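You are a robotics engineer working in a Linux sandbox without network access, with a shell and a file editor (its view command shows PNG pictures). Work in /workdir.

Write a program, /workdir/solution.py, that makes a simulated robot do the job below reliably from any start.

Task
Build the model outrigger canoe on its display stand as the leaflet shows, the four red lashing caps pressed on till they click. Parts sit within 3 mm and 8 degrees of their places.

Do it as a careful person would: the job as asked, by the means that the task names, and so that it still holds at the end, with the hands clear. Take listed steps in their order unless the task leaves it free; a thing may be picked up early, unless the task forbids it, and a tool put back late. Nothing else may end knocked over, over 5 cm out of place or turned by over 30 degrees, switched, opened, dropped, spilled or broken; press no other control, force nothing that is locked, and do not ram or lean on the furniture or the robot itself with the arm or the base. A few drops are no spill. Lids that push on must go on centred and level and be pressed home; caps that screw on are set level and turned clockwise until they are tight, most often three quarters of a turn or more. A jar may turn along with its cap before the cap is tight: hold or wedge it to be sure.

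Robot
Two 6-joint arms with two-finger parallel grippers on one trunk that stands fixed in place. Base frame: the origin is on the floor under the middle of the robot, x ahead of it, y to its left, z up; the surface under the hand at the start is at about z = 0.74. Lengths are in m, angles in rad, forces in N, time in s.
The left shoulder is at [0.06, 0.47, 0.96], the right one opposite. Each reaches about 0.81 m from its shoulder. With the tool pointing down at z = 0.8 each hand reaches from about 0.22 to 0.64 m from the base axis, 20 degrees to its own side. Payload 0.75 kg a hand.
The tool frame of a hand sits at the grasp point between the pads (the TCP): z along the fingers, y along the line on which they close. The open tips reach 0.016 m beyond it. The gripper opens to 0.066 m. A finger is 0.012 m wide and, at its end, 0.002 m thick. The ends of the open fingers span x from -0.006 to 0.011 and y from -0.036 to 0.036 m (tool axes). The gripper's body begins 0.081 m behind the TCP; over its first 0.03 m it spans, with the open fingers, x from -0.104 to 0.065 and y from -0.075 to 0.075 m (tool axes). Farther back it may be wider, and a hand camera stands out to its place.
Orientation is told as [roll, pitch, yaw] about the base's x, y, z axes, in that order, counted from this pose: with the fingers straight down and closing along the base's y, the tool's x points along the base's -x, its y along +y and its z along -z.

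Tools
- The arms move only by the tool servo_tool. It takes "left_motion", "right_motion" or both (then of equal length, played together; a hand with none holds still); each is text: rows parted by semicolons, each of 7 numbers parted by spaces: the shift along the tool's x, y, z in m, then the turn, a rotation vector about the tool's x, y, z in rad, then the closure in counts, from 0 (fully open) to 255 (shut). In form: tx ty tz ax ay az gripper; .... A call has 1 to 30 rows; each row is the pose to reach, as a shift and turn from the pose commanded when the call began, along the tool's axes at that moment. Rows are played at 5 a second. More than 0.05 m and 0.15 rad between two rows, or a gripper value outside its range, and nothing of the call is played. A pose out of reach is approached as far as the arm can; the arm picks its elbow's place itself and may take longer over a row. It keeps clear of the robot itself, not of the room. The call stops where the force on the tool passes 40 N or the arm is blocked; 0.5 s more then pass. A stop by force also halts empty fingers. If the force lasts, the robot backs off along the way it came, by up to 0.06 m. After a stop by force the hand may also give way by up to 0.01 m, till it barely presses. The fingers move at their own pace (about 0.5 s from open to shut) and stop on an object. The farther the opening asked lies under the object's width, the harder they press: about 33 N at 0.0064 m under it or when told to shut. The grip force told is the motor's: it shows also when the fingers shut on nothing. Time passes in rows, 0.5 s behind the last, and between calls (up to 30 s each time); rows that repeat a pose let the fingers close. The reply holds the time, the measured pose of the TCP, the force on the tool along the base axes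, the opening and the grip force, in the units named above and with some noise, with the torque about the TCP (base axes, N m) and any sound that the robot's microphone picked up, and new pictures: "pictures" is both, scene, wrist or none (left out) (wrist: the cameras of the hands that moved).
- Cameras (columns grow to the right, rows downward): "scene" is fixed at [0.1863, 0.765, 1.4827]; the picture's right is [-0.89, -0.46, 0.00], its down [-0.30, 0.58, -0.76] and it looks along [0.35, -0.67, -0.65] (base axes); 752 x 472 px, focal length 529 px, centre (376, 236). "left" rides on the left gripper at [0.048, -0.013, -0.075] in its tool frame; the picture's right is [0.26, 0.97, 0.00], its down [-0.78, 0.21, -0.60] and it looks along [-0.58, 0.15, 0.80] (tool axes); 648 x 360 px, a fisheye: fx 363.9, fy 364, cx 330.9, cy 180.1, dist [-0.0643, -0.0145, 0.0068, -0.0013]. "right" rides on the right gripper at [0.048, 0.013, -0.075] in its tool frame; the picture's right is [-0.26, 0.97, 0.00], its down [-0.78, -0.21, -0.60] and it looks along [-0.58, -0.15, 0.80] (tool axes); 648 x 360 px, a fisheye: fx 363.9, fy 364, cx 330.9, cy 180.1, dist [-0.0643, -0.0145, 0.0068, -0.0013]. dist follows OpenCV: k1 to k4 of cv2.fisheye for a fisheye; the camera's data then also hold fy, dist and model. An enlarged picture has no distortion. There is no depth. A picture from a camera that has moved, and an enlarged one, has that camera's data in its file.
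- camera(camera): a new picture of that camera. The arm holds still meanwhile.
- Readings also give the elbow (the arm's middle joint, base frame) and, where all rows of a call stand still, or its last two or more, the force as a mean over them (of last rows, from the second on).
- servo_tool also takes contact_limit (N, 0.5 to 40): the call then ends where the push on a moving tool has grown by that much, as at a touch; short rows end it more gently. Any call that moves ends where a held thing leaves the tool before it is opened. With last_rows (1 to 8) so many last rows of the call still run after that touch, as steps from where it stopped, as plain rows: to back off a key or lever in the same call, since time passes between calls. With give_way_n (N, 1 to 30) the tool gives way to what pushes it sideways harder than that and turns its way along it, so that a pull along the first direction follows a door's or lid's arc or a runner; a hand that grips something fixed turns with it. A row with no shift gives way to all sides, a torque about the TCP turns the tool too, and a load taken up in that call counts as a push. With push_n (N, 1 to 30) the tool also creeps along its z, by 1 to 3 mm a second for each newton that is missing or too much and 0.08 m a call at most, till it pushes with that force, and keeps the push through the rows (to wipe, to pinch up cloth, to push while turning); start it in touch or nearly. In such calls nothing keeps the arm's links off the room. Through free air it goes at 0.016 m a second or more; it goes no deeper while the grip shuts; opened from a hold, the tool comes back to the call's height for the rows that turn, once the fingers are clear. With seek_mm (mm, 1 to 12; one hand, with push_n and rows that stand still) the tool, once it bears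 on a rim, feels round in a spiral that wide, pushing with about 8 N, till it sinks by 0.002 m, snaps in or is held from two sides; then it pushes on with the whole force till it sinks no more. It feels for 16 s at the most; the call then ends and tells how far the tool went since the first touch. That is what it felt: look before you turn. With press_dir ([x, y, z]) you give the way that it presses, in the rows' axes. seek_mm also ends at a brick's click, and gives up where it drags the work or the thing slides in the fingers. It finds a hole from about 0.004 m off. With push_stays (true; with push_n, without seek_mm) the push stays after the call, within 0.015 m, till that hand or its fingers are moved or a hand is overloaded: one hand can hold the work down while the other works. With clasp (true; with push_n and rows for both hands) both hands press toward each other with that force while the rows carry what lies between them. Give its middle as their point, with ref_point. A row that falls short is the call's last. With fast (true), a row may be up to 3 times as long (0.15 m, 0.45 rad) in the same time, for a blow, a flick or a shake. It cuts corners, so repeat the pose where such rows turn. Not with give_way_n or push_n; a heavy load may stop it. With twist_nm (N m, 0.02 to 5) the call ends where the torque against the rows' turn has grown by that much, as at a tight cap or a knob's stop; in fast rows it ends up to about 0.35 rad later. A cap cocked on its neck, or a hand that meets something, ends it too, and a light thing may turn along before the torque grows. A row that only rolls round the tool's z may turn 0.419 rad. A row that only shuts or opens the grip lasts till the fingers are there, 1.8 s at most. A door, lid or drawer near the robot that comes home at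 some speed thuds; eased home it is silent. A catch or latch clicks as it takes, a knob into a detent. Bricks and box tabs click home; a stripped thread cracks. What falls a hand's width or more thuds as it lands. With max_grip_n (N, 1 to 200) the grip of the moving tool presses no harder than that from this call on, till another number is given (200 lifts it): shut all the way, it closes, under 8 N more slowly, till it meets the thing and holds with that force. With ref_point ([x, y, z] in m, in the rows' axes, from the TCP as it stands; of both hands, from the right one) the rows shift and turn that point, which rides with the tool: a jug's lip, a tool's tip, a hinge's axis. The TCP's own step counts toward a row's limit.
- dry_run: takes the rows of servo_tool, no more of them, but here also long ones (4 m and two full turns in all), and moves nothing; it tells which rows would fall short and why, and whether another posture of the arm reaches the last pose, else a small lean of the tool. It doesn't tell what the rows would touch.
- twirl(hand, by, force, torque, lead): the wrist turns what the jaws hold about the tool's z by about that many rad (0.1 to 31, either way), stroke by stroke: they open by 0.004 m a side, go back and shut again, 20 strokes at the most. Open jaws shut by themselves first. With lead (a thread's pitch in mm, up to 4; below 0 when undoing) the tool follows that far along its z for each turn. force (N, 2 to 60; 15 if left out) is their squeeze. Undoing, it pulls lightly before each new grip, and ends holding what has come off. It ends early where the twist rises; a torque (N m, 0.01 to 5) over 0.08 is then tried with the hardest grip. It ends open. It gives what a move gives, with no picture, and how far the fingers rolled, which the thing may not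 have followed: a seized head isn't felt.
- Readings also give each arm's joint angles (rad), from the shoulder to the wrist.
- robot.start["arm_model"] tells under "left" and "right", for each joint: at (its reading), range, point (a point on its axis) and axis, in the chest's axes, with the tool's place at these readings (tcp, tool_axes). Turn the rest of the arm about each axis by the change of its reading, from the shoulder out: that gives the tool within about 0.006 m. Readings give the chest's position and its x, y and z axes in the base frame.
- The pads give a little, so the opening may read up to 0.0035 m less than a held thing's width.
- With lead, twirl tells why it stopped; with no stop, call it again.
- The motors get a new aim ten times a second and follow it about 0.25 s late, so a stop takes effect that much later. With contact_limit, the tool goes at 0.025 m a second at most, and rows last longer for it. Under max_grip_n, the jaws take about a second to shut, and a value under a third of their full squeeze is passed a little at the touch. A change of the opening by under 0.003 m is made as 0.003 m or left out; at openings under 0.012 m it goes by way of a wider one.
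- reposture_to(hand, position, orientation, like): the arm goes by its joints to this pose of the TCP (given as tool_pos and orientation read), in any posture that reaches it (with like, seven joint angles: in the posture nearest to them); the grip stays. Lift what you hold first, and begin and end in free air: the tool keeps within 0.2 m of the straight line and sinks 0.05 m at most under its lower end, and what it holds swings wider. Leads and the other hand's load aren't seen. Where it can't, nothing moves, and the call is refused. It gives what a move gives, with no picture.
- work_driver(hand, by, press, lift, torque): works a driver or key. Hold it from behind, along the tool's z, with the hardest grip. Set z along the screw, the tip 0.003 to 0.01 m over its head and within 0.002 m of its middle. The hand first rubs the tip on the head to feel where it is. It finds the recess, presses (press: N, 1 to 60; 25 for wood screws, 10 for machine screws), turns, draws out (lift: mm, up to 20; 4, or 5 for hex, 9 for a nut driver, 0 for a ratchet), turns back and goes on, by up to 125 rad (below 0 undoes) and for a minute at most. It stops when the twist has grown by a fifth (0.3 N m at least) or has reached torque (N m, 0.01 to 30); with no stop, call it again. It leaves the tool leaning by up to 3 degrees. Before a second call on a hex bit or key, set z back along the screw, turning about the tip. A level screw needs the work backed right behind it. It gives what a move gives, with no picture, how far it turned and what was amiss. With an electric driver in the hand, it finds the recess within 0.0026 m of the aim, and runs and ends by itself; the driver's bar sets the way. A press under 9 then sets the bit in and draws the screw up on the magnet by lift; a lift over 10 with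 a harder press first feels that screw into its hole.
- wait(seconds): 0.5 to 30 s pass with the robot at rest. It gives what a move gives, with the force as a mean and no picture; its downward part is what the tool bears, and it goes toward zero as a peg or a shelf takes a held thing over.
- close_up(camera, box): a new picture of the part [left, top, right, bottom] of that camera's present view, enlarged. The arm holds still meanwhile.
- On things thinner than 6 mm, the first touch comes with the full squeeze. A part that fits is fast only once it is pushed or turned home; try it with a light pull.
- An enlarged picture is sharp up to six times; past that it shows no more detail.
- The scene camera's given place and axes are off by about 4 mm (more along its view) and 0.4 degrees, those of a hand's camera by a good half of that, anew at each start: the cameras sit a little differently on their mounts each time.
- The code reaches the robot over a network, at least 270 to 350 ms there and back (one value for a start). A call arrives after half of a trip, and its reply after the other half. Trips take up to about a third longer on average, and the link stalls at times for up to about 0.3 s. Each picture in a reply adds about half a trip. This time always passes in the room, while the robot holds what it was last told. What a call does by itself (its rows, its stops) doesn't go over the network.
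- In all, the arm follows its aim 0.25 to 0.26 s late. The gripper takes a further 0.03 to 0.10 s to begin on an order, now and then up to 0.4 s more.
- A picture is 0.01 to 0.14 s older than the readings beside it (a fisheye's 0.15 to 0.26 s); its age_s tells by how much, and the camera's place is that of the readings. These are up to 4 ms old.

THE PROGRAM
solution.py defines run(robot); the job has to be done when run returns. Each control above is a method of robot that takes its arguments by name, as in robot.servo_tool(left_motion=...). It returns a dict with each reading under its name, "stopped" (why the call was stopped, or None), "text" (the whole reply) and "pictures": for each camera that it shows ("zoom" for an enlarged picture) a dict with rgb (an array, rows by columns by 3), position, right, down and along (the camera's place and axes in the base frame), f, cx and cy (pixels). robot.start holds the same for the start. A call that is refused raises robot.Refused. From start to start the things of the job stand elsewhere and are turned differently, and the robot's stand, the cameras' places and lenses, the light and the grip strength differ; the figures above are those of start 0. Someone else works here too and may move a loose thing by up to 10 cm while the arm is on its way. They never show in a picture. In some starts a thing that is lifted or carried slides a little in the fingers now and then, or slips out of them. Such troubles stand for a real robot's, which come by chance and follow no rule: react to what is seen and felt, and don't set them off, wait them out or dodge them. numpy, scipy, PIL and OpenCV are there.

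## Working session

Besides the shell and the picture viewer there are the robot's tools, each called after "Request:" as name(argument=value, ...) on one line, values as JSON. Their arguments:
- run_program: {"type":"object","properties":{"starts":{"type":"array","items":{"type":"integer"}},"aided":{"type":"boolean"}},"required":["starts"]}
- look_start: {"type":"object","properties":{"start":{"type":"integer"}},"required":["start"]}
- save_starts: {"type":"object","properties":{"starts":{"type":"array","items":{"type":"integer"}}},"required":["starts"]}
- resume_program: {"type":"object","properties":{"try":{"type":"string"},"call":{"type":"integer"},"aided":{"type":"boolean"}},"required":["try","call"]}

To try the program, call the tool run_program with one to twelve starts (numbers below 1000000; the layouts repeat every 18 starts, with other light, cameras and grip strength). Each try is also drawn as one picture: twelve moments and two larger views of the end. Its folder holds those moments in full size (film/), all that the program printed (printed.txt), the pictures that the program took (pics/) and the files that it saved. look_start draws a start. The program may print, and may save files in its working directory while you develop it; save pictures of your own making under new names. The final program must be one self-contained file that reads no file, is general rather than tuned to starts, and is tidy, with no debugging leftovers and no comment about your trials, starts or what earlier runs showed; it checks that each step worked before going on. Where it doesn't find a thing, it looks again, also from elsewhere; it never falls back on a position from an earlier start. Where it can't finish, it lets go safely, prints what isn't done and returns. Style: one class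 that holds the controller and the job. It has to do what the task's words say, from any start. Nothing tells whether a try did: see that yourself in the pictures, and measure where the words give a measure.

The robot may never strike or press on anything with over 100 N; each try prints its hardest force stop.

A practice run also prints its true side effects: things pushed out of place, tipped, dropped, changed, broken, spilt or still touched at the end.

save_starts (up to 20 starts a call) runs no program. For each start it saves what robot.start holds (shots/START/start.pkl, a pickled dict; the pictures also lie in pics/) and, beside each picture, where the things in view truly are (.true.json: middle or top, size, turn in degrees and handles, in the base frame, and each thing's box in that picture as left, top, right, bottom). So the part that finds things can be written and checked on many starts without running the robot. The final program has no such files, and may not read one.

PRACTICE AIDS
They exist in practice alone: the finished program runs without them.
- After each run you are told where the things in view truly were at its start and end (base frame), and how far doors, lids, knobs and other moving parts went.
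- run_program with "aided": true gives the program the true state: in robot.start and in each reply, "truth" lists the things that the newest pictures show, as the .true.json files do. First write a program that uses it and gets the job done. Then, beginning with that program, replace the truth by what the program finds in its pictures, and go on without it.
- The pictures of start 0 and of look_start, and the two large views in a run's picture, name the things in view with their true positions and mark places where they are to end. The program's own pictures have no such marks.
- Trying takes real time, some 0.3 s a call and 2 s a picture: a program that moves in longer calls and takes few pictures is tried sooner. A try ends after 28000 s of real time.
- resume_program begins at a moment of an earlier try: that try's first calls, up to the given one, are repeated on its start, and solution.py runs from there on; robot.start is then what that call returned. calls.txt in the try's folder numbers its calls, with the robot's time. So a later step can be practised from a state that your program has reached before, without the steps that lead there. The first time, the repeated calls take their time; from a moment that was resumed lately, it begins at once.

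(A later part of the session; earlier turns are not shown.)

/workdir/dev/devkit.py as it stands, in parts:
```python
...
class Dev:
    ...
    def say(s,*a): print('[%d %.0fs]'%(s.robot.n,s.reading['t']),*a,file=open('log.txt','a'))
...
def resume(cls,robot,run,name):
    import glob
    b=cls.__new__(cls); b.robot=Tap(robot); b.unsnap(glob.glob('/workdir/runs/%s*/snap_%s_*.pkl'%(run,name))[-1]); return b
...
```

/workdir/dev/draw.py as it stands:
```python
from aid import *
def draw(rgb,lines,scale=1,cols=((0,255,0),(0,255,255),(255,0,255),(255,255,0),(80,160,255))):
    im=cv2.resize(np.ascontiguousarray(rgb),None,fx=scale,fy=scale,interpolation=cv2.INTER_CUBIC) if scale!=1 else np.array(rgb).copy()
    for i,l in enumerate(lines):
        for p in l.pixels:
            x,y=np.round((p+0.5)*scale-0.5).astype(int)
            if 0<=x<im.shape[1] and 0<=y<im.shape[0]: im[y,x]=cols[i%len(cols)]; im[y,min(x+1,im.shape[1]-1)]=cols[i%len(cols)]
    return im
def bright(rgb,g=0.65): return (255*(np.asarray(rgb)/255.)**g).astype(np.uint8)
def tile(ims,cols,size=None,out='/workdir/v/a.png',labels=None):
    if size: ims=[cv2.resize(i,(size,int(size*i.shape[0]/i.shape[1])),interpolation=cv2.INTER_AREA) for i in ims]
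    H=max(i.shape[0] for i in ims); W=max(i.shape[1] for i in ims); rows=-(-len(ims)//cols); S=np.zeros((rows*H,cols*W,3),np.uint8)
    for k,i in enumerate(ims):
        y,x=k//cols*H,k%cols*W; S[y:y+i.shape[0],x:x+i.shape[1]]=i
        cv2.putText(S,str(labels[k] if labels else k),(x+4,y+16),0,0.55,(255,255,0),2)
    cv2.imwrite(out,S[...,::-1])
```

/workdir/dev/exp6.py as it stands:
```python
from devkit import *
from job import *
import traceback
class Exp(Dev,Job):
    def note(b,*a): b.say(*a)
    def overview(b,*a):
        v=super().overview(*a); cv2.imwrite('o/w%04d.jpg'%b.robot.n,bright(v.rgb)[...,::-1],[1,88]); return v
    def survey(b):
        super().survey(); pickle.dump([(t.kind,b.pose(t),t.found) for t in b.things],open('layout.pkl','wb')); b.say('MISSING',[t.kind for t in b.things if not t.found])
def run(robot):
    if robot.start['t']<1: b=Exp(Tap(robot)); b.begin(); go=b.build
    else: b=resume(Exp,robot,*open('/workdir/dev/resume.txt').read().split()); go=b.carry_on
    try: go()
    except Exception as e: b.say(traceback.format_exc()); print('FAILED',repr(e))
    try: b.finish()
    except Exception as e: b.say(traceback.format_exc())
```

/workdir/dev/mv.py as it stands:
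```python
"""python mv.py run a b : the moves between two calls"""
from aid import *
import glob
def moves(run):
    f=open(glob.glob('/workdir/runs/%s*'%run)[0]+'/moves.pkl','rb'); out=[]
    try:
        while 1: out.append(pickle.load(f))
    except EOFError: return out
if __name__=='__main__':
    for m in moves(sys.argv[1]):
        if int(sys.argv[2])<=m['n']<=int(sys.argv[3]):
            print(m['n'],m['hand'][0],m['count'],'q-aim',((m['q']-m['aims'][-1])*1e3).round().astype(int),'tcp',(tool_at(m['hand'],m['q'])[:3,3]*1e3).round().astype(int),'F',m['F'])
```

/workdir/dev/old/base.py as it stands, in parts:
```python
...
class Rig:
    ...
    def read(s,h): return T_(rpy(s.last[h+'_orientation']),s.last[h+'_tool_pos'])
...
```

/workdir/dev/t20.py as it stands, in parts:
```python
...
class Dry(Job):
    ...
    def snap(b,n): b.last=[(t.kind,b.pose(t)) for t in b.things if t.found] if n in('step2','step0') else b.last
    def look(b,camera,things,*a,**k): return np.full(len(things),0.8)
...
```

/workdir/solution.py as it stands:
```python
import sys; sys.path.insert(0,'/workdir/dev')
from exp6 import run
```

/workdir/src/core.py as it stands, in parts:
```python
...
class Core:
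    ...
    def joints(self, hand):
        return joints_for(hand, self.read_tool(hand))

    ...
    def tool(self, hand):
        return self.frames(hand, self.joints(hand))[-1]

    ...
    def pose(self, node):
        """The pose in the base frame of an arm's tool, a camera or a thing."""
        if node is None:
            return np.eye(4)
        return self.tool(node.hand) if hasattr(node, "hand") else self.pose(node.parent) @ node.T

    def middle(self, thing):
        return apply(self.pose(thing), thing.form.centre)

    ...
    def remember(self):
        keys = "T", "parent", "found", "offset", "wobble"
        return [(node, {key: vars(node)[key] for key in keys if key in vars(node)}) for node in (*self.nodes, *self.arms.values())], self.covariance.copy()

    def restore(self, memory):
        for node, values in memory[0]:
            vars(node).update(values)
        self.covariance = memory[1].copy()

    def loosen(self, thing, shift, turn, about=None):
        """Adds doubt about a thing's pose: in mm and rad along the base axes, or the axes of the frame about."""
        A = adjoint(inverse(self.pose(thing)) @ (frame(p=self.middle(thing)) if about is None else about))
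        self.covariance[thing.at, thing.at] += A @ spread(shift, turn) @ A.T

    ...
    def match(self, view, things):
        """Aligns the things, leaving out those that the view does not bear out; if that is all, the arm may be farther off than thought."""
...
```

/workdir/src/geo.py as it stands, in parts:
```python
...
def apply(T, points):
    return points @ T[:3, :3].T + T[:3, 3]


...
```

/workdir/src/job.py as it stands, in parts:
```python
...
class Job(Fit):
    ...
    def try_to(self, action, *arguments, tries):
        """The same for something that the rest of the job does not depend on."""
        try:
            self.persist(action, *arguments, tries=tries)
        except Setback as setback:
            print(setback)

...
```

View /workdir/v/a.png

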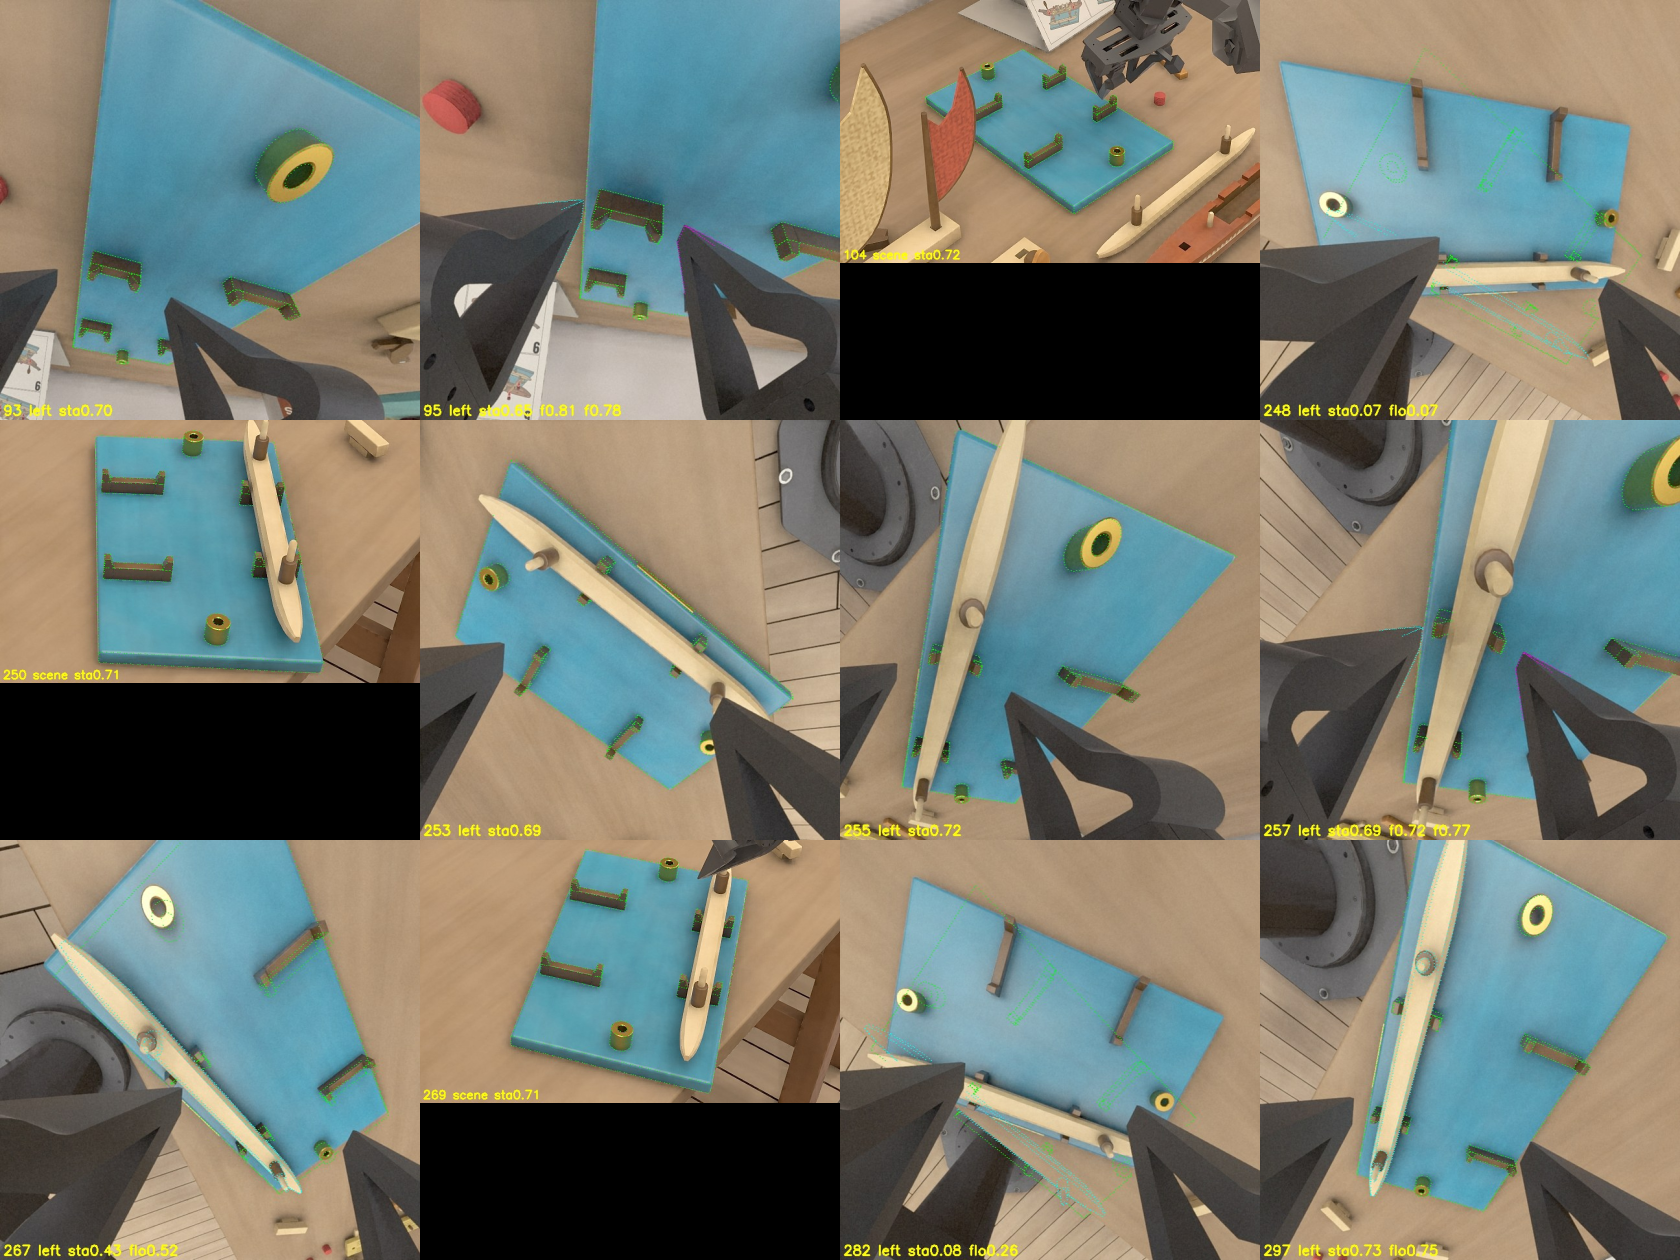

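```bash
cd /workdir; L(){ awk -v a=$2 -v b=$3 -F'[][ ]+' '($2>=a&&$2<=b)||($2=="!!"&&$3>=a&&$3<=b)' runs/$1/log.txt | cut -c1-150; }; L 041_start63 515 690; sed -n '/def lean_on/,$p' src/fit.py; sed -n 263,270p src/fit.py
```

```text
[515 969s]   down 5.2 [ 0.3 -0.6  0.4 -0.3 -0.6 -0.5] 0.4
[517 969s]   insp [0.82 0.84] [0.85 0.82] rel [-0.2  0.3  0.2 -0.3 -0.7 -0.6]
[521 978s]   insp [0.8  0.84] [0.85 0.8 ] rel [-0.   0.3  0.   1.1 -0.4 -1.1]
[532 1002s]   trimmed 0 [-0.3  0.3  0.  -0.1 -0.1  0. ] 5.9
[535 1007s]   trimmed 3 [ 0.5  0.4  0.   0.1 -0.2  0. ] 5.6
[538 1010s]   press right 4.8 [-1.2 -0.9  1.3] [7.7, 6.7, 10.7]
[539 1012s]   press left 6 [ 0.2 -0.9 -0.2] [11.3, -9.0, 13.0]
[540 1013s]   press left 9 [ 0.2 -0.9 -0.4] [10.6, -7.8, 16.5]
   !! 541 servo_tool {'heard': 'snap'}
[541 1015s]   press left 12 [-0.3 -0.6 -1.3] [-6.2, 4.1, 11.7]
[542 1016s]   press left 7 [-0.3 -0.7 -1.2] [-13.4, 9.7, 7.4]
[543 1018s]   press left 4.8 [-0.4 -0.7 -1.2] [-3.1, 2.1, 8.9]
[544 1019s]   press right 6 [-1.4 -1.9  0.8] [5.3, 3.5, 13.2]
[545 1020s]   press right 9 [-1.5 -2.   0.8] [6.5, 5.8, 15.6]
[546 1022s]   press right 12 [-1.9 -2.1  0.9] [-2.4, -2.1, 14.4]
[547 1023s]   press left 7.5 [-0.4 -0.9 -1.2] [-7.5, 5.6, 10.4]
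[548 1025s]   press right 15 [-2.3 -2.3  0.8] [19.2, 17.1, 21.5]
[549 1026s]   press right 18 [-2.9 -2.4  0.8] [-4.0, -3.2, 18.0]
[550 1028s]   press right 21 [-3.4 -2.8  0.7] [-4.0, -2.3, 19.4]
[551 1029s]   press left 10.2 [-0.  -1.4 -1.3] [-0.5, 0.9, 15.2]
   !! 552 servo_tool {'stopped in row 3 (right hand)': 'the force on the tool passed its limit at 40 N (the readings are from after the stop); the com
[552 1031s]   press right 24 [-4.9 -3.2  1.3] [-1.0, -1.7, -0.7]
[554 1033s]   press left 11.4 [-0.1 -1.1 -1.2] [16.6, -12.8, 20.4]
   !! 556 servo_tool {'stopped in row 4 (right hand)': 'the force on the tool passed its limit at 40 N (the readings are from after the stop); the com
[556 1036s]   press right 28 [-6.1 -4.7  0.2] [-1.6, -1.3, 2.1]
[564 1047s] SETBACK Setback('the right hand slid off its cap')
[578 1070s]   trimmed 3 [ 0.9 -0.1  0.  -0.1 -0.2 -0. ] 4.8
[579 1071s]   trimmed 1 [-0.4  0.5  0.  -0.1  0.1  0. ] 2.6
[582 1075s]   press left 4.8 [-0.3 -0.2 -1.3] [-8.9, 6.0, 7.0]
[583 1076s]   press right 6 [-0.1 -1.6  0.1] [7.4, 7.1, 13.1]
[584 1078s]   press right 9 [-0.9 -1.8  0.2] [18.2, 16.5, 16.5]
[585 1079s]   press right 12 [-1.6 -1.9  0.3] [11.1, 10.4, 16.6]
[586 1081s]   press left 7.5 [-0.1 -0.3 -1.5] [-1.0, -1.4, 14.2]
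[587 1082s]   press right 15 [-3.9 -3.8 -0.2] [-9.9, -8.7, 17.4]
[588 1084s]   press right 18 [-4.3 -3.8 -0.3] [10.0, 8.9, 23.5]
[589 1085s]   press right 21 [-4.7 -3.8 -0.2] [-1.8, -1.6, 21.9]
[590 1087s]   press left 10.2 [-0.  -0.4 -1.7] [6.9, -7.7, 17.1]
[591 1088s]   press right 24 [-5.  -4.1 -0.3] [15.4, 15.3, 29.9]
[593 1091s]   press left 11.4 [ 0.2 -0.5 -1.7] [-3.9, 0.7, 14.6]
[595 1094s]   press right 28 [-6.1 -4.5 -0.3] [4.3, 4.7, 30.1]
[601 1103s] SETBACK Setback('the right hand slid off its cap')
[618 1130s]   trimmed 5 [-0.  -0.2  0.  -0.  -0.   0.1] 6.3
[620 1133s]   trimmed 2 [-0.5 -0.4  0.  -0.1 -0.  -0. ] 3.5
[623 1136s]   press left 4.8 [ 0.  -0.  -1.3] [9.3, -6.7, 12.2]
[624 1138s]   press right 6 [-0.2 -1.8 -0.1] [9.7, 8.5, 13.7]
[625 1139s]   press right 9 [-0.8 -2.8 -0.3] [-2.3, -1.8, 12.5]
[626 1141s]   press right 12 [-1.5 -3.1 -0.5] [17.2, 15.4, 18.2]
[627 1142s]   press left 7.5 [-0.1 -0.  -1.3] [-6.6, 4.4, 7.9]
[628 1144s]   press right 15 [-2.  -3.4 -0.5] [8.8, 9.2, 19.6]
[629 1145s]   press right 18 [-2.1 -3.8 -0.2] [-0.5, -0.5, 18.0]
[630 1147s]   press right 21 [-2.4 -3.9 -0.3] [16.2, 18.0, 25.0]
[632 1149s]   press left 10.2 [-0.  -0.5 -1.3] [4.8, -4.6, 13.3]
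[634 1152s]   press right 24 [-4.8 -5.8 -0.5] [1.4, 2.1, 23.9]
[640 1161s] SETBACK Setback('the right hand slid off its cap')
[657 1191s]   trimmed 6 [ 0.9  0.   0.  -0.1 -0.2 -0. ] 5.8
[658 1192s]   trimmed 1 [-0.1 -0.4  0.  -0.1 -0.1  0. ] 6.0
[661 1196s]   press left 4.8 [-0.5 -0.5 -0.4] [-16.1, 11.1, 6.2]
   !! 662 servo_tool {'heard': 'snap'}
[662 1197s]   press right 6 [-0.6 -1.3 -0.5] [1.8, 1.2, 9.5]
[663 1198s]   press right 7 [-1.1 -1.6 -0.5] [0.9, 1.2, 9.3]
[669 1208s] ----- 10 cap
[669 1208s] plan 0.10 right [0.  0.  9.5] [ 0.  0. -1.] None
[672 1218s]   sighted cap [0.854]
[674 1220s]   sighted cap [0.853 0.752 0.863]
[676 1224s] grip cap right 13.7 15.6
[682 1238s]   insp [0.78 0.72] [0.61 0.74] rel [ 2.2 -0.4 25.6  0.5 -0.8  0.6]
[686 1242s]   insp [0.78 0.72] [0.59 0.73] rel [-1.1  0.4 14.9  0.2  0.2 -0.1]
[687 1245s]   trimmed 1 [ 0.  -0.5  0.   0.3  0.1  0. ] 6.2
[688 1246s]   down 5.2 [ 0.9 -0.6  4.8 -0.1 -0.5 -0.1] 4.8
[689 1247s]   down 1.2 [ 1.2 -0.4 -0.6  0.  -0.1 -0.1] -0.6
    def lean_on(self, hand, q, force):
        """Pushes straight down near the posture q, by aiming each joint beyond it as its share of the force demands."""
        arm, shoulder = self.arms[hand], np.eye(6)[1]
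        q = np.where(shoulder, np.maximum(self.joints(hand), q), q)
        push = -force * self.frames(hand, q)[-1][2, :3]
        aim = q + jacobian(hand, q + arm.offset).T @ np.r_[push, np.cross(TIP, push)] / STIFFNESS - self.lag(arm, q, shoulder + ELBOW_ALONG)
        self.send(hand, [between(self.aim(hand), tool_at(hand, aim), share) for share in ((0.5, 1, 1) if force < FIRM else (1, 1, 1))])

    def press(self, steps, clicks):
        """Presses the two caps on the hull or on the float till so many clicks have been heard in all.

        While one hand presses, the other bears on its cap just enough to keep the boat from tipping.
        """
        steps = dict(zip(HANDS, sorted(steps, key=lambda step: -self.middle(step.thing)[1])))
        poses = self.pressing_poses({hand: step.thing for hand, step in steps.items()})
        self.make_room("left", [poses["left"], shifted(poses["left"], Z * 0.03)])
        for hand, step in steps.items():
            arm, T = self.arms[hand], inverse(self.pose(step.thing)) @ poses[hand]
            self.travel(hand, shifted(poses[hand], Z * 0.025), 0)
            for height in (0.01, 0.005):
                self.stir(step, 0.5, 0.002)
                self.look(arm.camera, [step.thing, step.hosts[0].thing, *self.fingers(arm)], self.middle(step.thing), 0.04)
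                poses[hand] = self.pose(step.thing) @ T
                self.slide(hand, shifted(poses[hand], Z * height), 0.05)
        for hand in HANDS:
            self.trim(hand, poses[hand], TIP, 0.04, 0.1)
        for hand in HANDS:
            self.dip(hand, poses[hand], TIP)
        touch, heights = {hand: self.joints(hand) for hand in HANDS}, {hand: [self.tool(hand)[2, 3]] for hand in HANDS}

        def bear(hand, force):
            heard = self.clicks
            with contextlib.suppress(Setback):
                self.lean_on(hand, touch[hand], force)
            for side in HANDS:
                heights[side] = [*heights[side][-2:], self.tool(side)[2, 3]]
            for _ in range(heard, self.clicks):
                steps[min(HANDS, key=lambda side: (steps[side].clicked, heights[side][-1] - heights[side][0]))].clicked = True
            miss = self.to_go(hand, poses[hand], TIP)[0][:3]
            self.note("  press", hand, force, (miss * -1e3).round(1), self.reading[hand + "_contact_force"])
            if norm([*miss[:2], max(miss[2], 0)]) > 7 * MM:
                raise Setback("the %s hand slid off its cap" % hand)

        try:
            for again, hand in itertools.product((False, True), HANDS):
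                for i, force in enumerate(PUSHES):
                    if self.clicks >= clicks or steps[hand].clicked and not again:
                        break
                    if i % 3 == 0 or force > FIRM:
                        bear(OTHER[hand], 3 + 0.3 * min(force, 36))
                    bear(hand, force)
                    if force > FIRM or steps[hand].clicked and not again:
                        bear(hand, 7)
        finally:
            for force, hand in itertools.product((3, -3), HANDS):
                self.lean_on(hand, touch[hand], force)
            for hand in HANDS:
                self.slide(hand, shifted(poses[hand], Z * 0.03))
        if self.clicks < clicks:
            raise Setback("a cap has not clicked")
            if scores.max() > 20 + max(0, np.roll(scores, -scores.argmax())[8:-8].max()):
                self.rename(thing, placed(yaw=yaws[scores.argmax()]))
                self.loosen(thing, 0.2, [0.003, 0.003, 0.04])
                self.match(view, [thing])
                return True
        return False

    def pressing_poses(self, caps):
```

```bash
cd /workdir/dev; export OMP_NUM_THREADS=1 OPENBLAS_NUM_THREADS=1; export PYTHONPATH=$PYTHONPATH:/workdir/dev; python devkit.py 041_start63 "(520,660)" 6 320; python mv.py 041_start63 536 557 | cut -c1-200;  python mv.py 041_start63 658 664 | cut -c1-200; sed -n '/def pressing_poses/,/def lean_on/p' ../src/fit.py
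```

```text
536 l 1 q-aim [ 0  1  7 -2 -4  1] tcp [502 119 848] F [-0.2, 0.8, 3.7]
537 r 1 q-aim [ 0 -3  3  0  3 -1] tcp [507 -56 843] F [-5.0, -5.5, 7.3]
538 r 3 q-aim [ 0 -8 -6 -1 -5  3] tcp [507 -56 842] F [7.7, 6.7, 10.7]
539 l 3 q-aim [ 0 -8 -1 -1 -4  1] tcp [501 119 846] F [11.3, -9.0, 13.0]
540 l 3 q-aim [  0 -14  -5   1  -5   2] tcp [501 119 846] F [10.6, -7.8, 16.5]
541 l 3 q-aim [  0 -21  -5   3  -8   1] tcp [501 119 845] F [-6.2, 4.1, 11.7]
542 l 3 q-aim [ 1 -7 -5  0  0  3] tcp [501 119 845] F [-13.4, 9.7, 7.4]
543 l 3 q-aim [ 0 -5 -3  2  2  2] tcp [501 119 845] F [-3.1, 2.1, 8.9]
544 r 3 q-aim [  0 -13  -3  -2  -8   3] tcp [507 -57 842] F [5.3, 3.5, 13.2]
545 r 3 q-aim [  0 -19 -10  -2 -10   3] tcp [507 -57 842] F [6.5, 5.8, 15.6]
546 r 3 q-aim [  0 -27 -14   1 -14   3] tcp [506 -57 842] F [-2.4, -2.1, 14.4]
547 l 3 q-aim [  0 -11  -7   2   2   4] tcp [501 119 845] F [-7.5, 5.6, 10.4]
548 r 3 q-aim [  0 -35 -18   1 -19   3] tcp [506 -58 842] F [19.2, 17.1, 21.5]
549 r 3 q-aim [  1 -41 -23   2 -21   3] tcp [505 -58 842] F [-4.0, -3.2, 18.0]
550 r 3 q-aim [  2 -48 -29   0 -22   4] tcp [505 -58 842] F [-4.0, -2.3, 19.4]
551 l 3 q-aim [  1 -18 -11   2  -2   4] tcp [501 118 845] F [-0.5, 0.9, 15.2]
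552 r 3 q-aim [  2 -57 -32   4 -22   4] tcp [503 -58 842] F [-1.0, -1.7, -0.7]
554 l 3 q-aim [  1 -24  -1   2 -13   4] tcp [501 118 845] F [16.6, -12.8, 20.4]
556 r 3 q-aim [  2 -67 -35   5 -25   2] tcp [502 -60 841] F [-1.6, -1.3, 2.1]
658 r 3 q-aim [ 0 31  6 -1 -2  2] tcp [508 -53 848] F [14.2, 12.7, 1.0]
659 l 1 q-aim [ 0  3  4  0 -2  1] tcp [501 118 847] F [0.1, -1.0, 4.2]
660 r 1 q-aim [ 0  5  0  0  3 -1] tcp [507 -54 843] F [2.9, 3.0, 6.2]
661 l 3 q-aim [ 0 -3 -1  0 -1  2] tcp [500 119 845] F [-16.1, 11.1, 6.2]
662 r 3 q-aim [ -2  -8  -1  -5 -16  -4] tcp [506 -56 842] F [1.8, 1.2, 9.5]
663 r 3 q-aim [ -2 -10  -4  -4 -13  -5] tcp [506 -56 842] F [0.9, 1.2, 9.3]
664 l 3 q-aim [ 0  0 -1  1  1  2] tcp [500 119 845] F [5.5, -3.9, 10.7]
    def pressing_poses(self, caps):
        """A pose for each hand on its cap, such that the two keep clear of each other."""
        tops = {hand: apply(self.pose(cap), Z * 0.016) for hand, cap in caps.items()}
        points, pairs = self.cloud(), []
        for cost, T in itertools.islice(self.poke_poses("left", tops["left"], points), 25):
            busy = np.concatenate([self.arm_cloud("left", self.solve("left", shifted(T, Z * z)), 0.03) for z in (-0.01, 0.03)])
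            for more, W in itertools.islice(self.poke_poses("right", tops["right"], points), 25):
                if self.clearance("right", self.solve("right", W), busy, 0.02) > 0.025:
                    pairs.append((cost + more, {"left": T, "right": W}))
                    break
            if len(pairs) > 5:
                break
        if not pairs:
            raise Setback("no room to press the caps")
        return min(pairs, key=lambda pair: pair[0])[1]

    def lean_on(self, hand, q, force):
```

View /workdir/v/a.png

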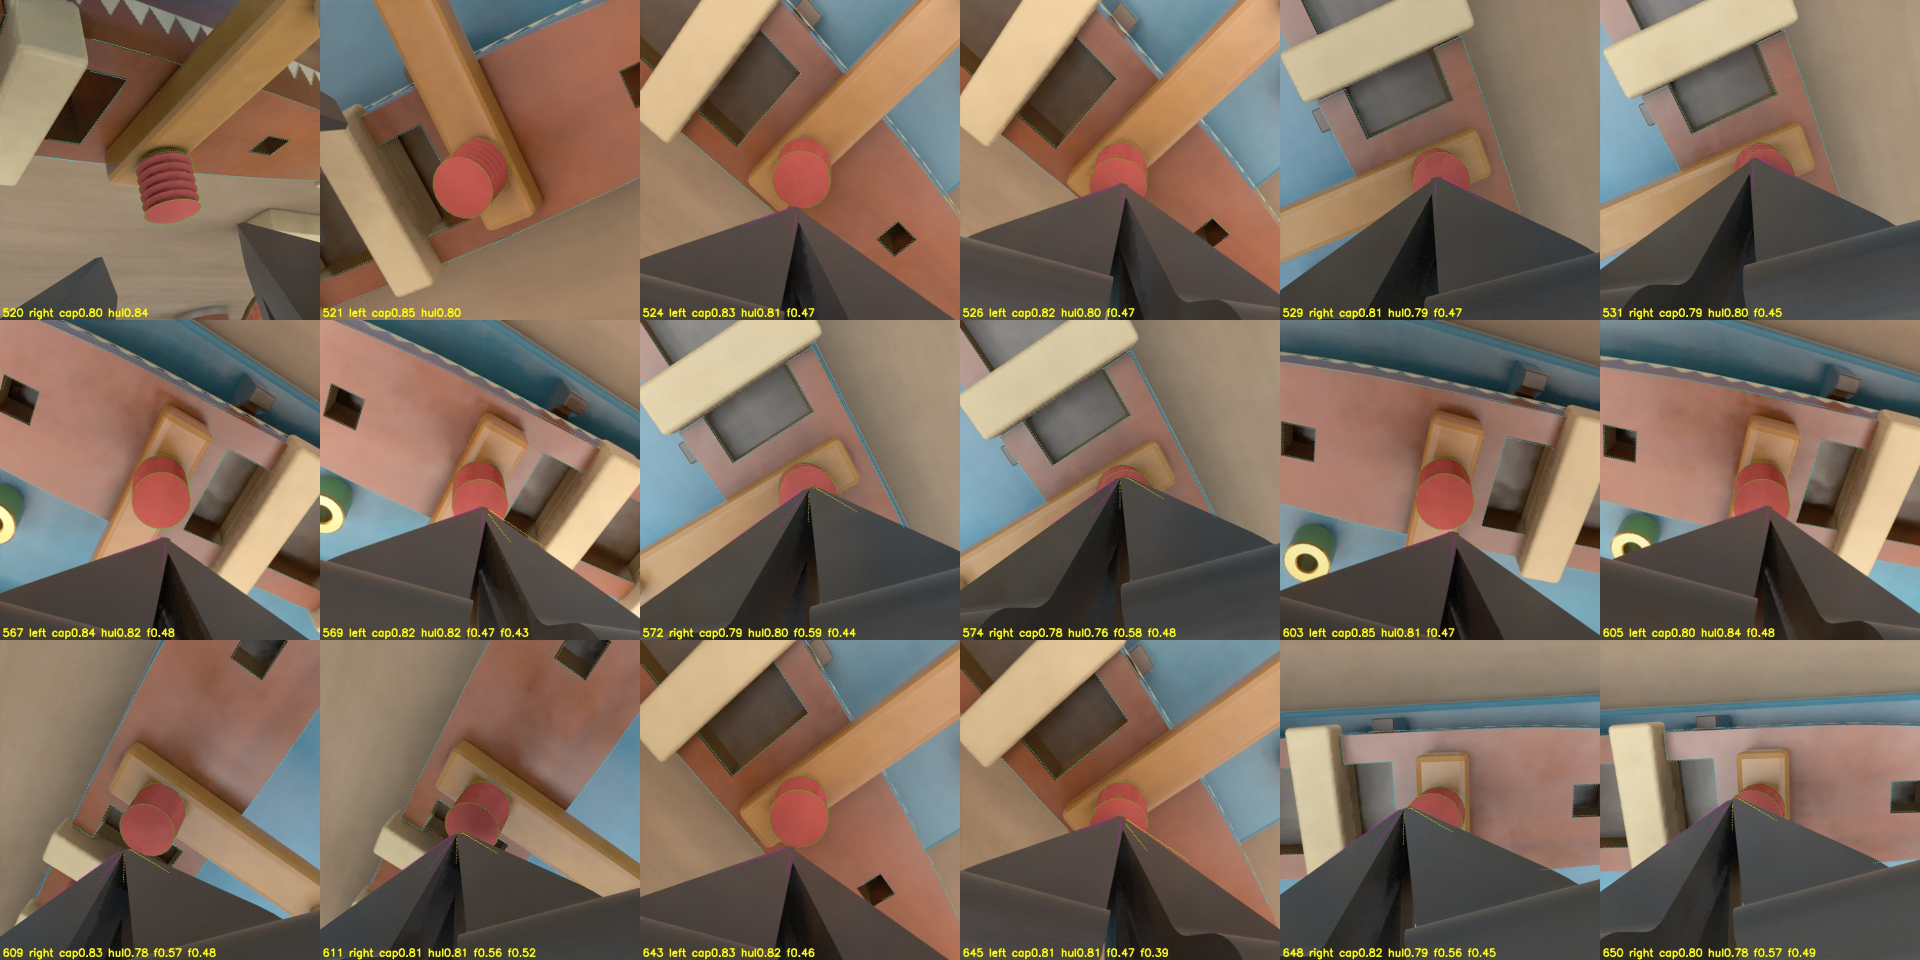

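```bash
cd /workdir; cat > dev/u15.py <<'E'
import re,glob,sys,numpy as np
for d in sorted(glob.glob('/workdir/runs/%s*/log.txt'%sys.argv[1])):
    L=open(d).read().split('\n'); seqs=[]; cur=None; snap=False
    for l in L:
        if "'heard': 'snap" in l: snap=True; continue
        m=re.match(r'\[(\d+) \d+s\]   press (\w+) ([\d.]+) \[(.*?)\]',l)
        if m:
            if cur is None: cur={'left':[],'right':[],'n':m[1]}; seqs.append(cur)
            cur[m[2]].append((float(m[3]),np.array(m[4].split(),float),snap)); snap=False
        elif 'trimmed' in l: cur=None; snap=False
    print(d.split('/')[-2])
    for s in seqs:
        out=[]
        for h,sg in(('left',-1),('right',1)):
            r=np.array([0.7,0.7*sg]); v=s[h]
            top=max(v,key=lambda a:a[0]) if v else None
            if top: out.append('%s top %4.1f rad %5.1f tan %4.1f z %4.1f->%4.1f click@%s'%(h[0],top[0],(top[1]-v[0][1])[:2]@r,(top[1]-v[0][1])[:2]@[-r[1],r[0]],v[0][1][2],v[-1][1][2],[a[0] for a in v if a[2]]))
        print('  ',s['n'],' | '.join(out))
E
python dev/u15.py 041; python dev/u15.py 039
```

```text
041_start54
   493 l top 10.2 rad  -0.1 tan -0.6 z  0.8->-0.0 click@[9.0, 10.2] | r top 24.0 rad  -0.6 tan  0.2 z  0.8->-0.2 click@[]
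   592 l top 12.0 rad  -0.3 tan  0.3 z  2.2-> 1.4 click@[12.0] | r top 15.0 rad   0.1 tan -0.0 z  1.2-> 0.4 click@[15.0]
041_start55
   563 l top 32.0 rad  -2.5 tan -1.3 z -0.7->-1.1 click@[32.0] | r top 42.0 rad  -4.0 tan  0.9 z  0.8-> 0.3 click@[42.0]
   693 l top 12.0 rad  -0.8 tan  0.2 z -0.2->-0.8 click@[12.0] | r top  7.0 rad   0.1 tan  0.3 z  1.6-> 0.5 click@[6.0]
041_start58
   466 l top 12.0 rad  -0.6 tan  0.4 z -0.8->-1.8 click@[12.0] | r top 12.0 rad  -0.3 tan -0.1 z  1.1-> 0.2 click@[12.0]
   564 l top 21.0 rad  -1.3 tan  0.0 z  2.3-> 1.1 click@[21.0] | r top 18.0 rad  -1.3 tan  0.8 z  1.3-> 0.1 click@[18.0]
041_start59
   820 l top 15.0 rad   0.1 tan -0.4 z  1.3->-0.1 click@[15.0] | r top 28.0 rad  -4.5 tan  0.9 z  0.2->-0.8 click@[7.0]
   938 l top 15.0 rad  -0.3 tan  0.2 z  2.2-> 1.1 click@[] | r top 12.0 rad   0.0 tan  0.3 z -0.1->-1.0 click@[7.5, 12.0]
041_start60
   480 l top 15.0 rad  -0.4 tan  0.3 z -1.1->-2.2 click@[15.0] | r top 18.0 rad  -0.3 tan  0.3 z  0.7->-0.3 click@[18.0]
   578 l top 18.0 rad   0.1 tan  0.8 z -0.3->-1.2 click@[18.0] | r top 15.0 rad   0.1 tan  0.4 z  0.0->-1.0 click@[15.0]
041_start63
   538 l top 12.0 rad  -0.6 tan -0.1 z -0.2->-1.2 click@[12.0] | r top 28.0 rad  -6.1 tan  0.8 z  1.3-> 0.2 click@[]
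   582 l top 11.4 rad   0.6 tan  0.1 z -1.3->-1.7 click@[] | r top 28.0 rad  -6.2 tan  2.2 z  0.1->-0.3 click@[]
   623 l top 10.2 rad   0.3 tan -0.3 z -1.3->-1.3 click@[] | r top 24.0 rad  -6.0 tan  0.4 z -0.1->-0.5 click@[]
   661 l top  4.8 rad   0.0 tan  0.0 z -0.4->-0.4 click@[] | r top  7.0 rad  -0.6 tan  0.1 z -0.5->-0.5 click@[6.0]
   740 l top 12.0 rad  -0.6 tan  0.2 z  0.5->-0.6 click@[12.0] | r top 21.0 rad  -1.2 tan  0.1 z  0.4->-0.6 click@[21.0]
041_start64
   441 l top 12.0 rad  -0.2 tan  0.1 z  0.3->-0.9 click@[12.0] | r top  9.0 rad  -0.7 tan  0.4 z  0.6->-0.3 click@[9.0]
   524 l top 12.0 rad  -0.3 tan  0.1 z  1.2-> 0.5 click@[12.0] | r top  9.0 rad  -0.8 tan  0.3 z  1.7-> 0.9 click@[9.0]
041_start65
   459 l top  9.0 rad   0.0 tan -0.7 z  1.3-> 0.3 click@[9.0] | r top 21.0 rad  -0.4 tan  0.4 z  0.8->-0.3 click@[21.0]
   553 l top 28.0 rad  -2.1 tan  2.1 z  0.9->-0.3 click@[28.0] | r top 12.0 rad   0.8 tan -0.9 z  1.1-> 0.0 click@[12.0]
039_start21
   556 l top 15.0 rad  -0.8 tan -0.2 z  1.1-> 0.0 click@[] | r top 12.0 rad  -0.8 tan -0.1 z  2.0-> 1.2 click@[7.5, 12.0]
   649 l top 21.0 rad  -0.3 tan -0.7 z  0.8->-0.1 click@[15.0, 21.0] | r top  7.5 rad   0.2 tan -0.1 z  3.8-> 3.6 click@[]
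039_start24
   614 l top  9.0 rad  -0.9 tan  0.3 z  2.0-> 1.2 click@[9.0] | r top 12.0 rad   0.3 tan -0.3 z  2.0-> 0.9 click@[12.0]
039_start27
   880 l top 11.4 rad  -0.6 tan -0.3 z  1.3-> 0.1 click@[9.0] | r top 28.0 rad  -6.4 tan -3.3 z  0.2->-1.2 click@[]
   924 l top  4.8 rad   0.0 tan  0.0 z  0.5-> 0.5 click@[] | r top  7.0 rad  -0.7 tan  0.3 z  2.1-> 1.5 click@[6.0]
   1010 l top 12.0 rad  -0.3 tan -0.1 z  1.3-> 0.2 click@[12.0] | r top 21.0 rad  -0.7 tan -0.7 z  2.9-> 1.8 click@[21.0]
039_start33
   438 l top  7.0 rad  -0.1 tan -0.1 z  1.1-> 1.0 click@[6.0] | r top 12.0 rad  -1.5 tan  0.2 z  0.8->-0.2 click@[12.0]
   532 l top 21.0 rad   0.0 tan  0.1 z  3.4-> 2.7 click@[21.0] | r top 12.0 rad  -0.3 tan  0.0 z  2.4-> 1.6 click@[12.0]
039_start34
   442 l top  7.0 rad  -0.0 tan  0.1 z  1.1-> 1.1 click@[6.0] | r top 12.0 rad  -0.8 tan -0.2 z  1.7-> 1.4 click@[12.0]
   545 l top 12.0 rad  -0.4 tan -0.1 z  3.6-> 2.6 click@[12.0] | r top 15.0 rad   0.1 tan  0.4 z  2.4-> 1.7 click@[15.0]
039_start35
   498 l top 15.0 rad  -0.3 tan  0.3 z  1.1-> 0.0 click@[] | r top  7.5 rad  -0.1 tan -0.6 z  2.5-> 1.5 click@[7.5]
   591 l top  9.0 rad  -0.2 tan  0.1 z  2.9-> 2.5 click@[9.0] | r top  7.0 rad  -0.2 tan  0.2 z  2.1-> 1.2 click@[6.0]
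039_start38
   492 l top 11.4 rad  -0.1 tan -0.7 z -0.4->-1.3 click@[9.0] | r top 28.0 rad  -1.6 tan  1.6 z  2.8-> 1.8 click@[28.0]
   594 l top 12.0 rad  -1.0 tan  0.3 z  1.7-> 0.8 click@[12.0] | r top  4.8 rad   0.0 tan  0.0 z  2.3-> 2.3 click@[]
039_start41
```

```bash
cd /workdir; ls runs/041_start63/snap_step[89]*; cat > dev/exp7.py <<'E'
from exp6 import *
class E7(Exp):
    def lean_on(b,hand,q,force):
        try: super().lean_on(hand,q,force)
        finally:
            if hand=='right':
                m=b.remember(); cap=b.steps[8].thing if b.middle(b.steps[8].thing)[1]<b.middle(b.steps[9].thing)[1] else b.steps[9].thing
                b.loosen(b.the('stand'),[2,2,1],[0.01,0.01,0.01]); b.loosen(cap,0.5,0.03)
                sc=b.look(b.arms[hand].camera,[cap,b.the('hull')],b.middle(cap),0.04)
                T=b.tool(hand); b.say('   seen',force,sc.round(2),((apply(T,TIP)-apply(b.pose(cap),Z*0.016))*1e3).round(1),'capaxis',(b.pose(cap)[:2,2]*1e3).round(),'hull',(b.pose(b.the('hull'))[:2,2]*1e3).round(),'q',(b.joints(hand)*1e3).round(),'tool',T[:3,2].round(2)); b.restore(m)
def run(robot):
    a=open('/workdir/dev/resume.txt').read().split(); b=resume(E7,robot,*a)
    try:
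        if a[1]=='step8': b.try_to(b.install,b.steps[9],tries=3); b.snap('prepress')
        b.try_to(b.press,b.steps[8:10],2,tries=2)
    except Exception: b.say(traceback.format_exc())
E
echo "041_start63 step8" > dev/resume.txt; printf "import sys; sys.path.insert(0,'/workdir/dev')\nfrom exp7 import run\n" > solution.py
```

```text
runs/041_start63/snap_step8_494.pkl
runs/041_start63/snap_step9_669.pkl
```

Request:
resume_program(try="041_start63", call=494)

```text
start 63: the program ran to its end; ended at 1076 s after 99 calls; force stops 1, the hardest at 40 N; side effects: none; picture: runs/042_start63/film.png
truly, at the start (base frame, m): canoe display stand middle [0.633, 0.111, 0.758], turned -96.0 degrees; canoe hull middle [0.413, 0.052, 0.769], turned -90.0 degrees; outrigger float middle [0.475, 0.074, 0.769], turned -86.0 degrees; outrigger boom middle [0.674, -0.139, 0.749], turned -123.0 degrees; outrigger boom middle [0.566, -0.241, 0.749], turned 73.0 degrees; canoe seat middle [0.546, -0.096, 0.751], turned -88.0 degrees; canoe seat middle [0.552, -0.168, 0.751], turned 102.0 degrees; canoe seat middle [0.527, -0.364, 0.751], turned 102.0 degrees; bamboo platform middle [0.666, -0.415, 0.754], turned -124.0 degrees; tiki figure middle [0.606, 0.417, 0.764], turned -107.0 degrees; little drum middle [0.435, 0.518, 0.755], turned 29.0 degrees; carved prow middle [0.424, 0.334, 0.746], turned 166.0 degrees; tall stern post middle [0.56, 0.462, 0.791], turned -90.0 degrees; paddle middle [0.485, 0.45, 0.799], turned -90.0 degrees; paddle middle [0.485, 0.37, 0.799], turned -90.0 degrees; large beige sail middle [0.66, 0.443, 0.873], turned -90.0 degrees
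truly, at the end (base frame, m): canoe display stand middle [0.45, 0.033, 0.758], turned -87.0 degrees; canoe hull middle [0.503, 0.035, 0.791], turned -87.0 degrees; outrigger float middle [0.388, 0.03, 0.792], turned -87.0 degrees; outrigger boom middle [0.442, 0.117, 0.812], turned 92.0 degrees; outrigger boom middle [0.449, -0.052, 0.812], turned 92.0 degrees; canoe seat middle [0.502, 0.035, 0.799], turned 93.0 degrees; canoe seat middle [0.505, -0.011, 0.799], turned 93.0 degrees; canoe seat middle [0.5, 0.081, 0.799], turned -87.0 degrees; bamboo platform middle [0.666, -0.415, 0.754], turned -124.0 degrees; tiki figure middle [0.606, 0.417, 0.764], turned -107.0 degrees; little drum middle [0.435, 0.518, 0.755], turned 29.0 degrees; carved prow middle [0.424, 0.334, 0.746], turned 166.0 degrees; tall stern post middle [0.56, 0.462, 0.791], turned -90.0 degrees; paddle middle [0.485, 0.45, 0.799], turned -90.0 degrees; paddle middle [0.485, 0.37, 0.799], turned -90.0 degrees; large beige sail middle [0.66, 0.443, 0.873], turned -90.0 degrees
```

```bash
cd /workdir; sed -n '/trimmed/,$p' runs/042_start63/log.txt | tail -62 | cut -c1-190
```

```text
[519 975s]   trimmed 6 [ 0.1 -1.5  0.   0.2 -0.1 -0. ] 12.1
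[520 976s]   down 5.2 [ 1.  -1.3  1.8 -0.7 -0.7 -0.5] 1.8
[521 978s]   down 1.2 [-1.  -0.4 -0.2 -0.1  0.2 -0.2] -0.2
[523 978s]   insp [0.77 0.84] [0.84 0.77] rel [-0.5  0.1  0.2 -0.   0.5 -0.2]
[527 987s]   insp [0.77 0.82] [0.84 0.8 ] rel [ 0.3 -0.3  0.1  0.5  0.2  0.1]
[540 1012s]   trimmed 2 [-0.7  0.4  0.  -0.1 -0.1  0. ] 3.3
[543 1016s]   trimmed 2 [ 0.8  0.3  0.   0.1 -0.1 -0. ] 8.5
[547 1020s]    seen 4.8 [0.85 0.79] [ 0.3 -1.1  0.3] capaxis [-56. -40.] hull [ 2. -3.] q [  750.   820.  1049.    16.   974. -1962.] tool [ 0.21  0.22 -0.95]
[547 1020s]   press right 4.8 [-1.8 -1.2 -1.1] [-1.5, -1.6, 8.3]
[548 1022s]   press left 6 [-0.  -1.1  0.6] [-15.3, 11.8, 8.1]
[549 1024s]   press left 9 [ 0.  -1.1  0.5] [-10.4, 8.9, 11.2]
[550 1025s]   press left 12 [ 0.1 -1.3 -0. ] [1.7, -1.5, 16.9]
[552 1026s]    seen 7.5 [0.85 0.79] [ 0.2 -0.9 -0.1] capaxis [-71. -38.] hull [ 2. -3.] q [  749.   820.  1049.    19.   973. -1964.] tool [ 0.21  0.22 -0.95]
[552 1026s]   press right 7.5 [-1.8 -1.2 -1.5] [5.4, 4.8, 13.6]
   !! 553 servo_tool {'heard': 'snap'}
[553 1028s]   press left 15 [-0.  -1.1 -0.7] [8.7, -5.8, 19.8]
[554 1030s]   press left 7 [ 0.1 -1.  -0.5] [-8.1, 8.1, 9.9]
[555 1032s]   press left 4.8 [ 0.2 -1.1 -0.5] [5.1, -3.1, 11.5]
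[557 1033s]    seen 6 [0.83 0.79] [ 0.2 -1.1  0.1] capaxis [-75. -52.] hull [ 1. -3.] q [  749.   820.  1049.    18.   977. -1964.] tool [ 0.21  0.22 -0.95]
[557 1033s]   press right 6 [-2.2 -1.6 -1.3] [0.2, 0.2, 11.9]
[559 1035s]    seen 9 [0.84 0.79] [ 0.2 -1.   0. ] capaxis [-78. -48.] hull [ 0. -4.] q [  749.   818.  1053.    17.   972. -1965.] tool [ 0.21  0.22 -0.95]
[559 1035s]   press right 9 [-2.1 -1.6 -1.4] [0.2, 0.5, 13.7]
[561 1037s]    seen 12 [0.83 0.79] [ 0.2 -1.2  0.1] capaxis [-79. -55.] hull [ 1. -4.] q [  749.   819.  1052.    19.   975. -1966.] tool [ 0.21  0.22 -0.95]
[561 1037s]   press right 12 [-2.4 -1.9 -1.5] [-3.9, -3.1, 14.7]
[562 1040s]   press left 7.5 [ 0.1 -1.3 -0.6] [2.3, -1.4, 14.7]
[564 1041s]    seen 15 [0.68 0.8 ] [-0.2 -1.5  0. ] capaxis [-54. -37.] hull [ 2. -4.] q [  749.   818.  1053.    18.   976. -1966.] tool [ 0.21  0.22 -0.95]
[564 1041s]   press right 15 [-2.8 -2.3 -1.4] [14.8, 13.9, 21.0]
[566 1043s]    seen 18 [0.81 0.81] [ 0.1 -1.3  0.1] capaxis [-80. -56.] hull [ 1. -4.] q [  750.   818.  1053.    17.   978. -1965.] tool [ 0.21  0.22 -0.95]
[566 1043s]   press right 18 [-3.1 -2.2 -1.4] [4.3, 4.7, 20.8]
[568 1045s]    seen 21 [0.69 0.8 ] [-0.2 -1.5  0. ] capaxis [-60. -38.] hull [ 2. -4.] q [  750.   817.  1055.    16.   976. -1962.] tool [ 0.21  0.22 -0.95]
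[568 1045s]   press right 21 [-3.3 -2.4 -1.4] [19.3, 17.0, 26.2]
[570 1048s]   press left 10.2 [ 0.2 -1.8 -0.7] [6.1, -5.0, 15.3]
[573 1051s]    seen 24 [0.57 0.79] [-1.  -2.3  0. ] capaxis [-13.  -6.] hull [ 5. -3.] q [  750.   814.  1059.    18.   978. -1964.] tool [ 0.21  0.22 -0.95]
[573 1051s]   press right 24 [-4.3 -3.  -1.2] [3.8, 4.1, 23.9]
[574 1053s]   press left 11.4 [-0.1 -2.  -0.7] [5.8, -5.3, 16.8]
[576 1055s]    seen 28 [0.57 0.8 ] [-1.  -2.4  0.1] capaxis [-11.  -8.] hull [ 6. -2.] q [  750.   814.  1057.    17.   985. -1965.] tool [ 0.2   0.21 -0.96]
[576 1055s]   press right 28 [-4.9 -3.5 -1.2] [3.8, 3.7, 25.9]
[578 1057s]    seen 7 [0.85 0.8 ] [ 0.2 -0.8 -0.1] capaxis [-43.  -3.] hull [ 5. -2.] q [  750.   822.  1044.    21.   988. -1967.] tool [ 0.2   0.22 -0.95]
[578 1057s]   press right 7 [-3.9 -1.5 -1.5] [-15.4, -13.7, 10.6]
[579 1059s]   press left 12.6 [-0.2 -2.1 -0.8] [15.4, -12.7, 20.2]
   !! 580 servo_tool {'heard': 'snap', 'stopped in row 3 (right hand)': 'the force on the tool passed its limit at 40 N (the readings are from after the stop); the commanded pose is now the 
[581 1060s]    seen 32 [0.84 0.78] [-0.2  0.1  0.9] capaxis [ 12. -20.] hull [ 7. -4.] q [  750.   819.  1047.    22.   984. -1965.] tool [ 0.21  0.22 -0.95]
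[581 1060s]   press right 32 [-3.7 -1.2 -0.6] [-3.3, -3.1, -0.2]
[584 1064s]    seen 7 [0.85 0.79] [ 0.1 -0.2  0.1] capaxis [ 12. -16.] hull [ 8. -3.] q [  750.   819.  1049.    21.   981. -1967.] tool [ 0.21  0.22 -0.95]
[584 1064s]   press right 7 [-3.4 -1.5 -1.1] [2.7, 3.0, 15.2]
[588 1068s]    seen 3 [0.84 0.79] [ 0.2 -0.1  0.2] capaxis [ 13. -16.] hull [ 8. -3.] q [  749.   820.  1049.    22.   978. -1969.] tool [ 0.21  0.22 -0.95]
[591 1072s]    seen -3 [0.84 0.79] [1.  0.8 0.4] capaxis [ 14. -18.] hull [ 8. -2.] q [  750.   821.  1049.    17.   968. -1967.] tool [ 0.22  0.22 -0.95]
```

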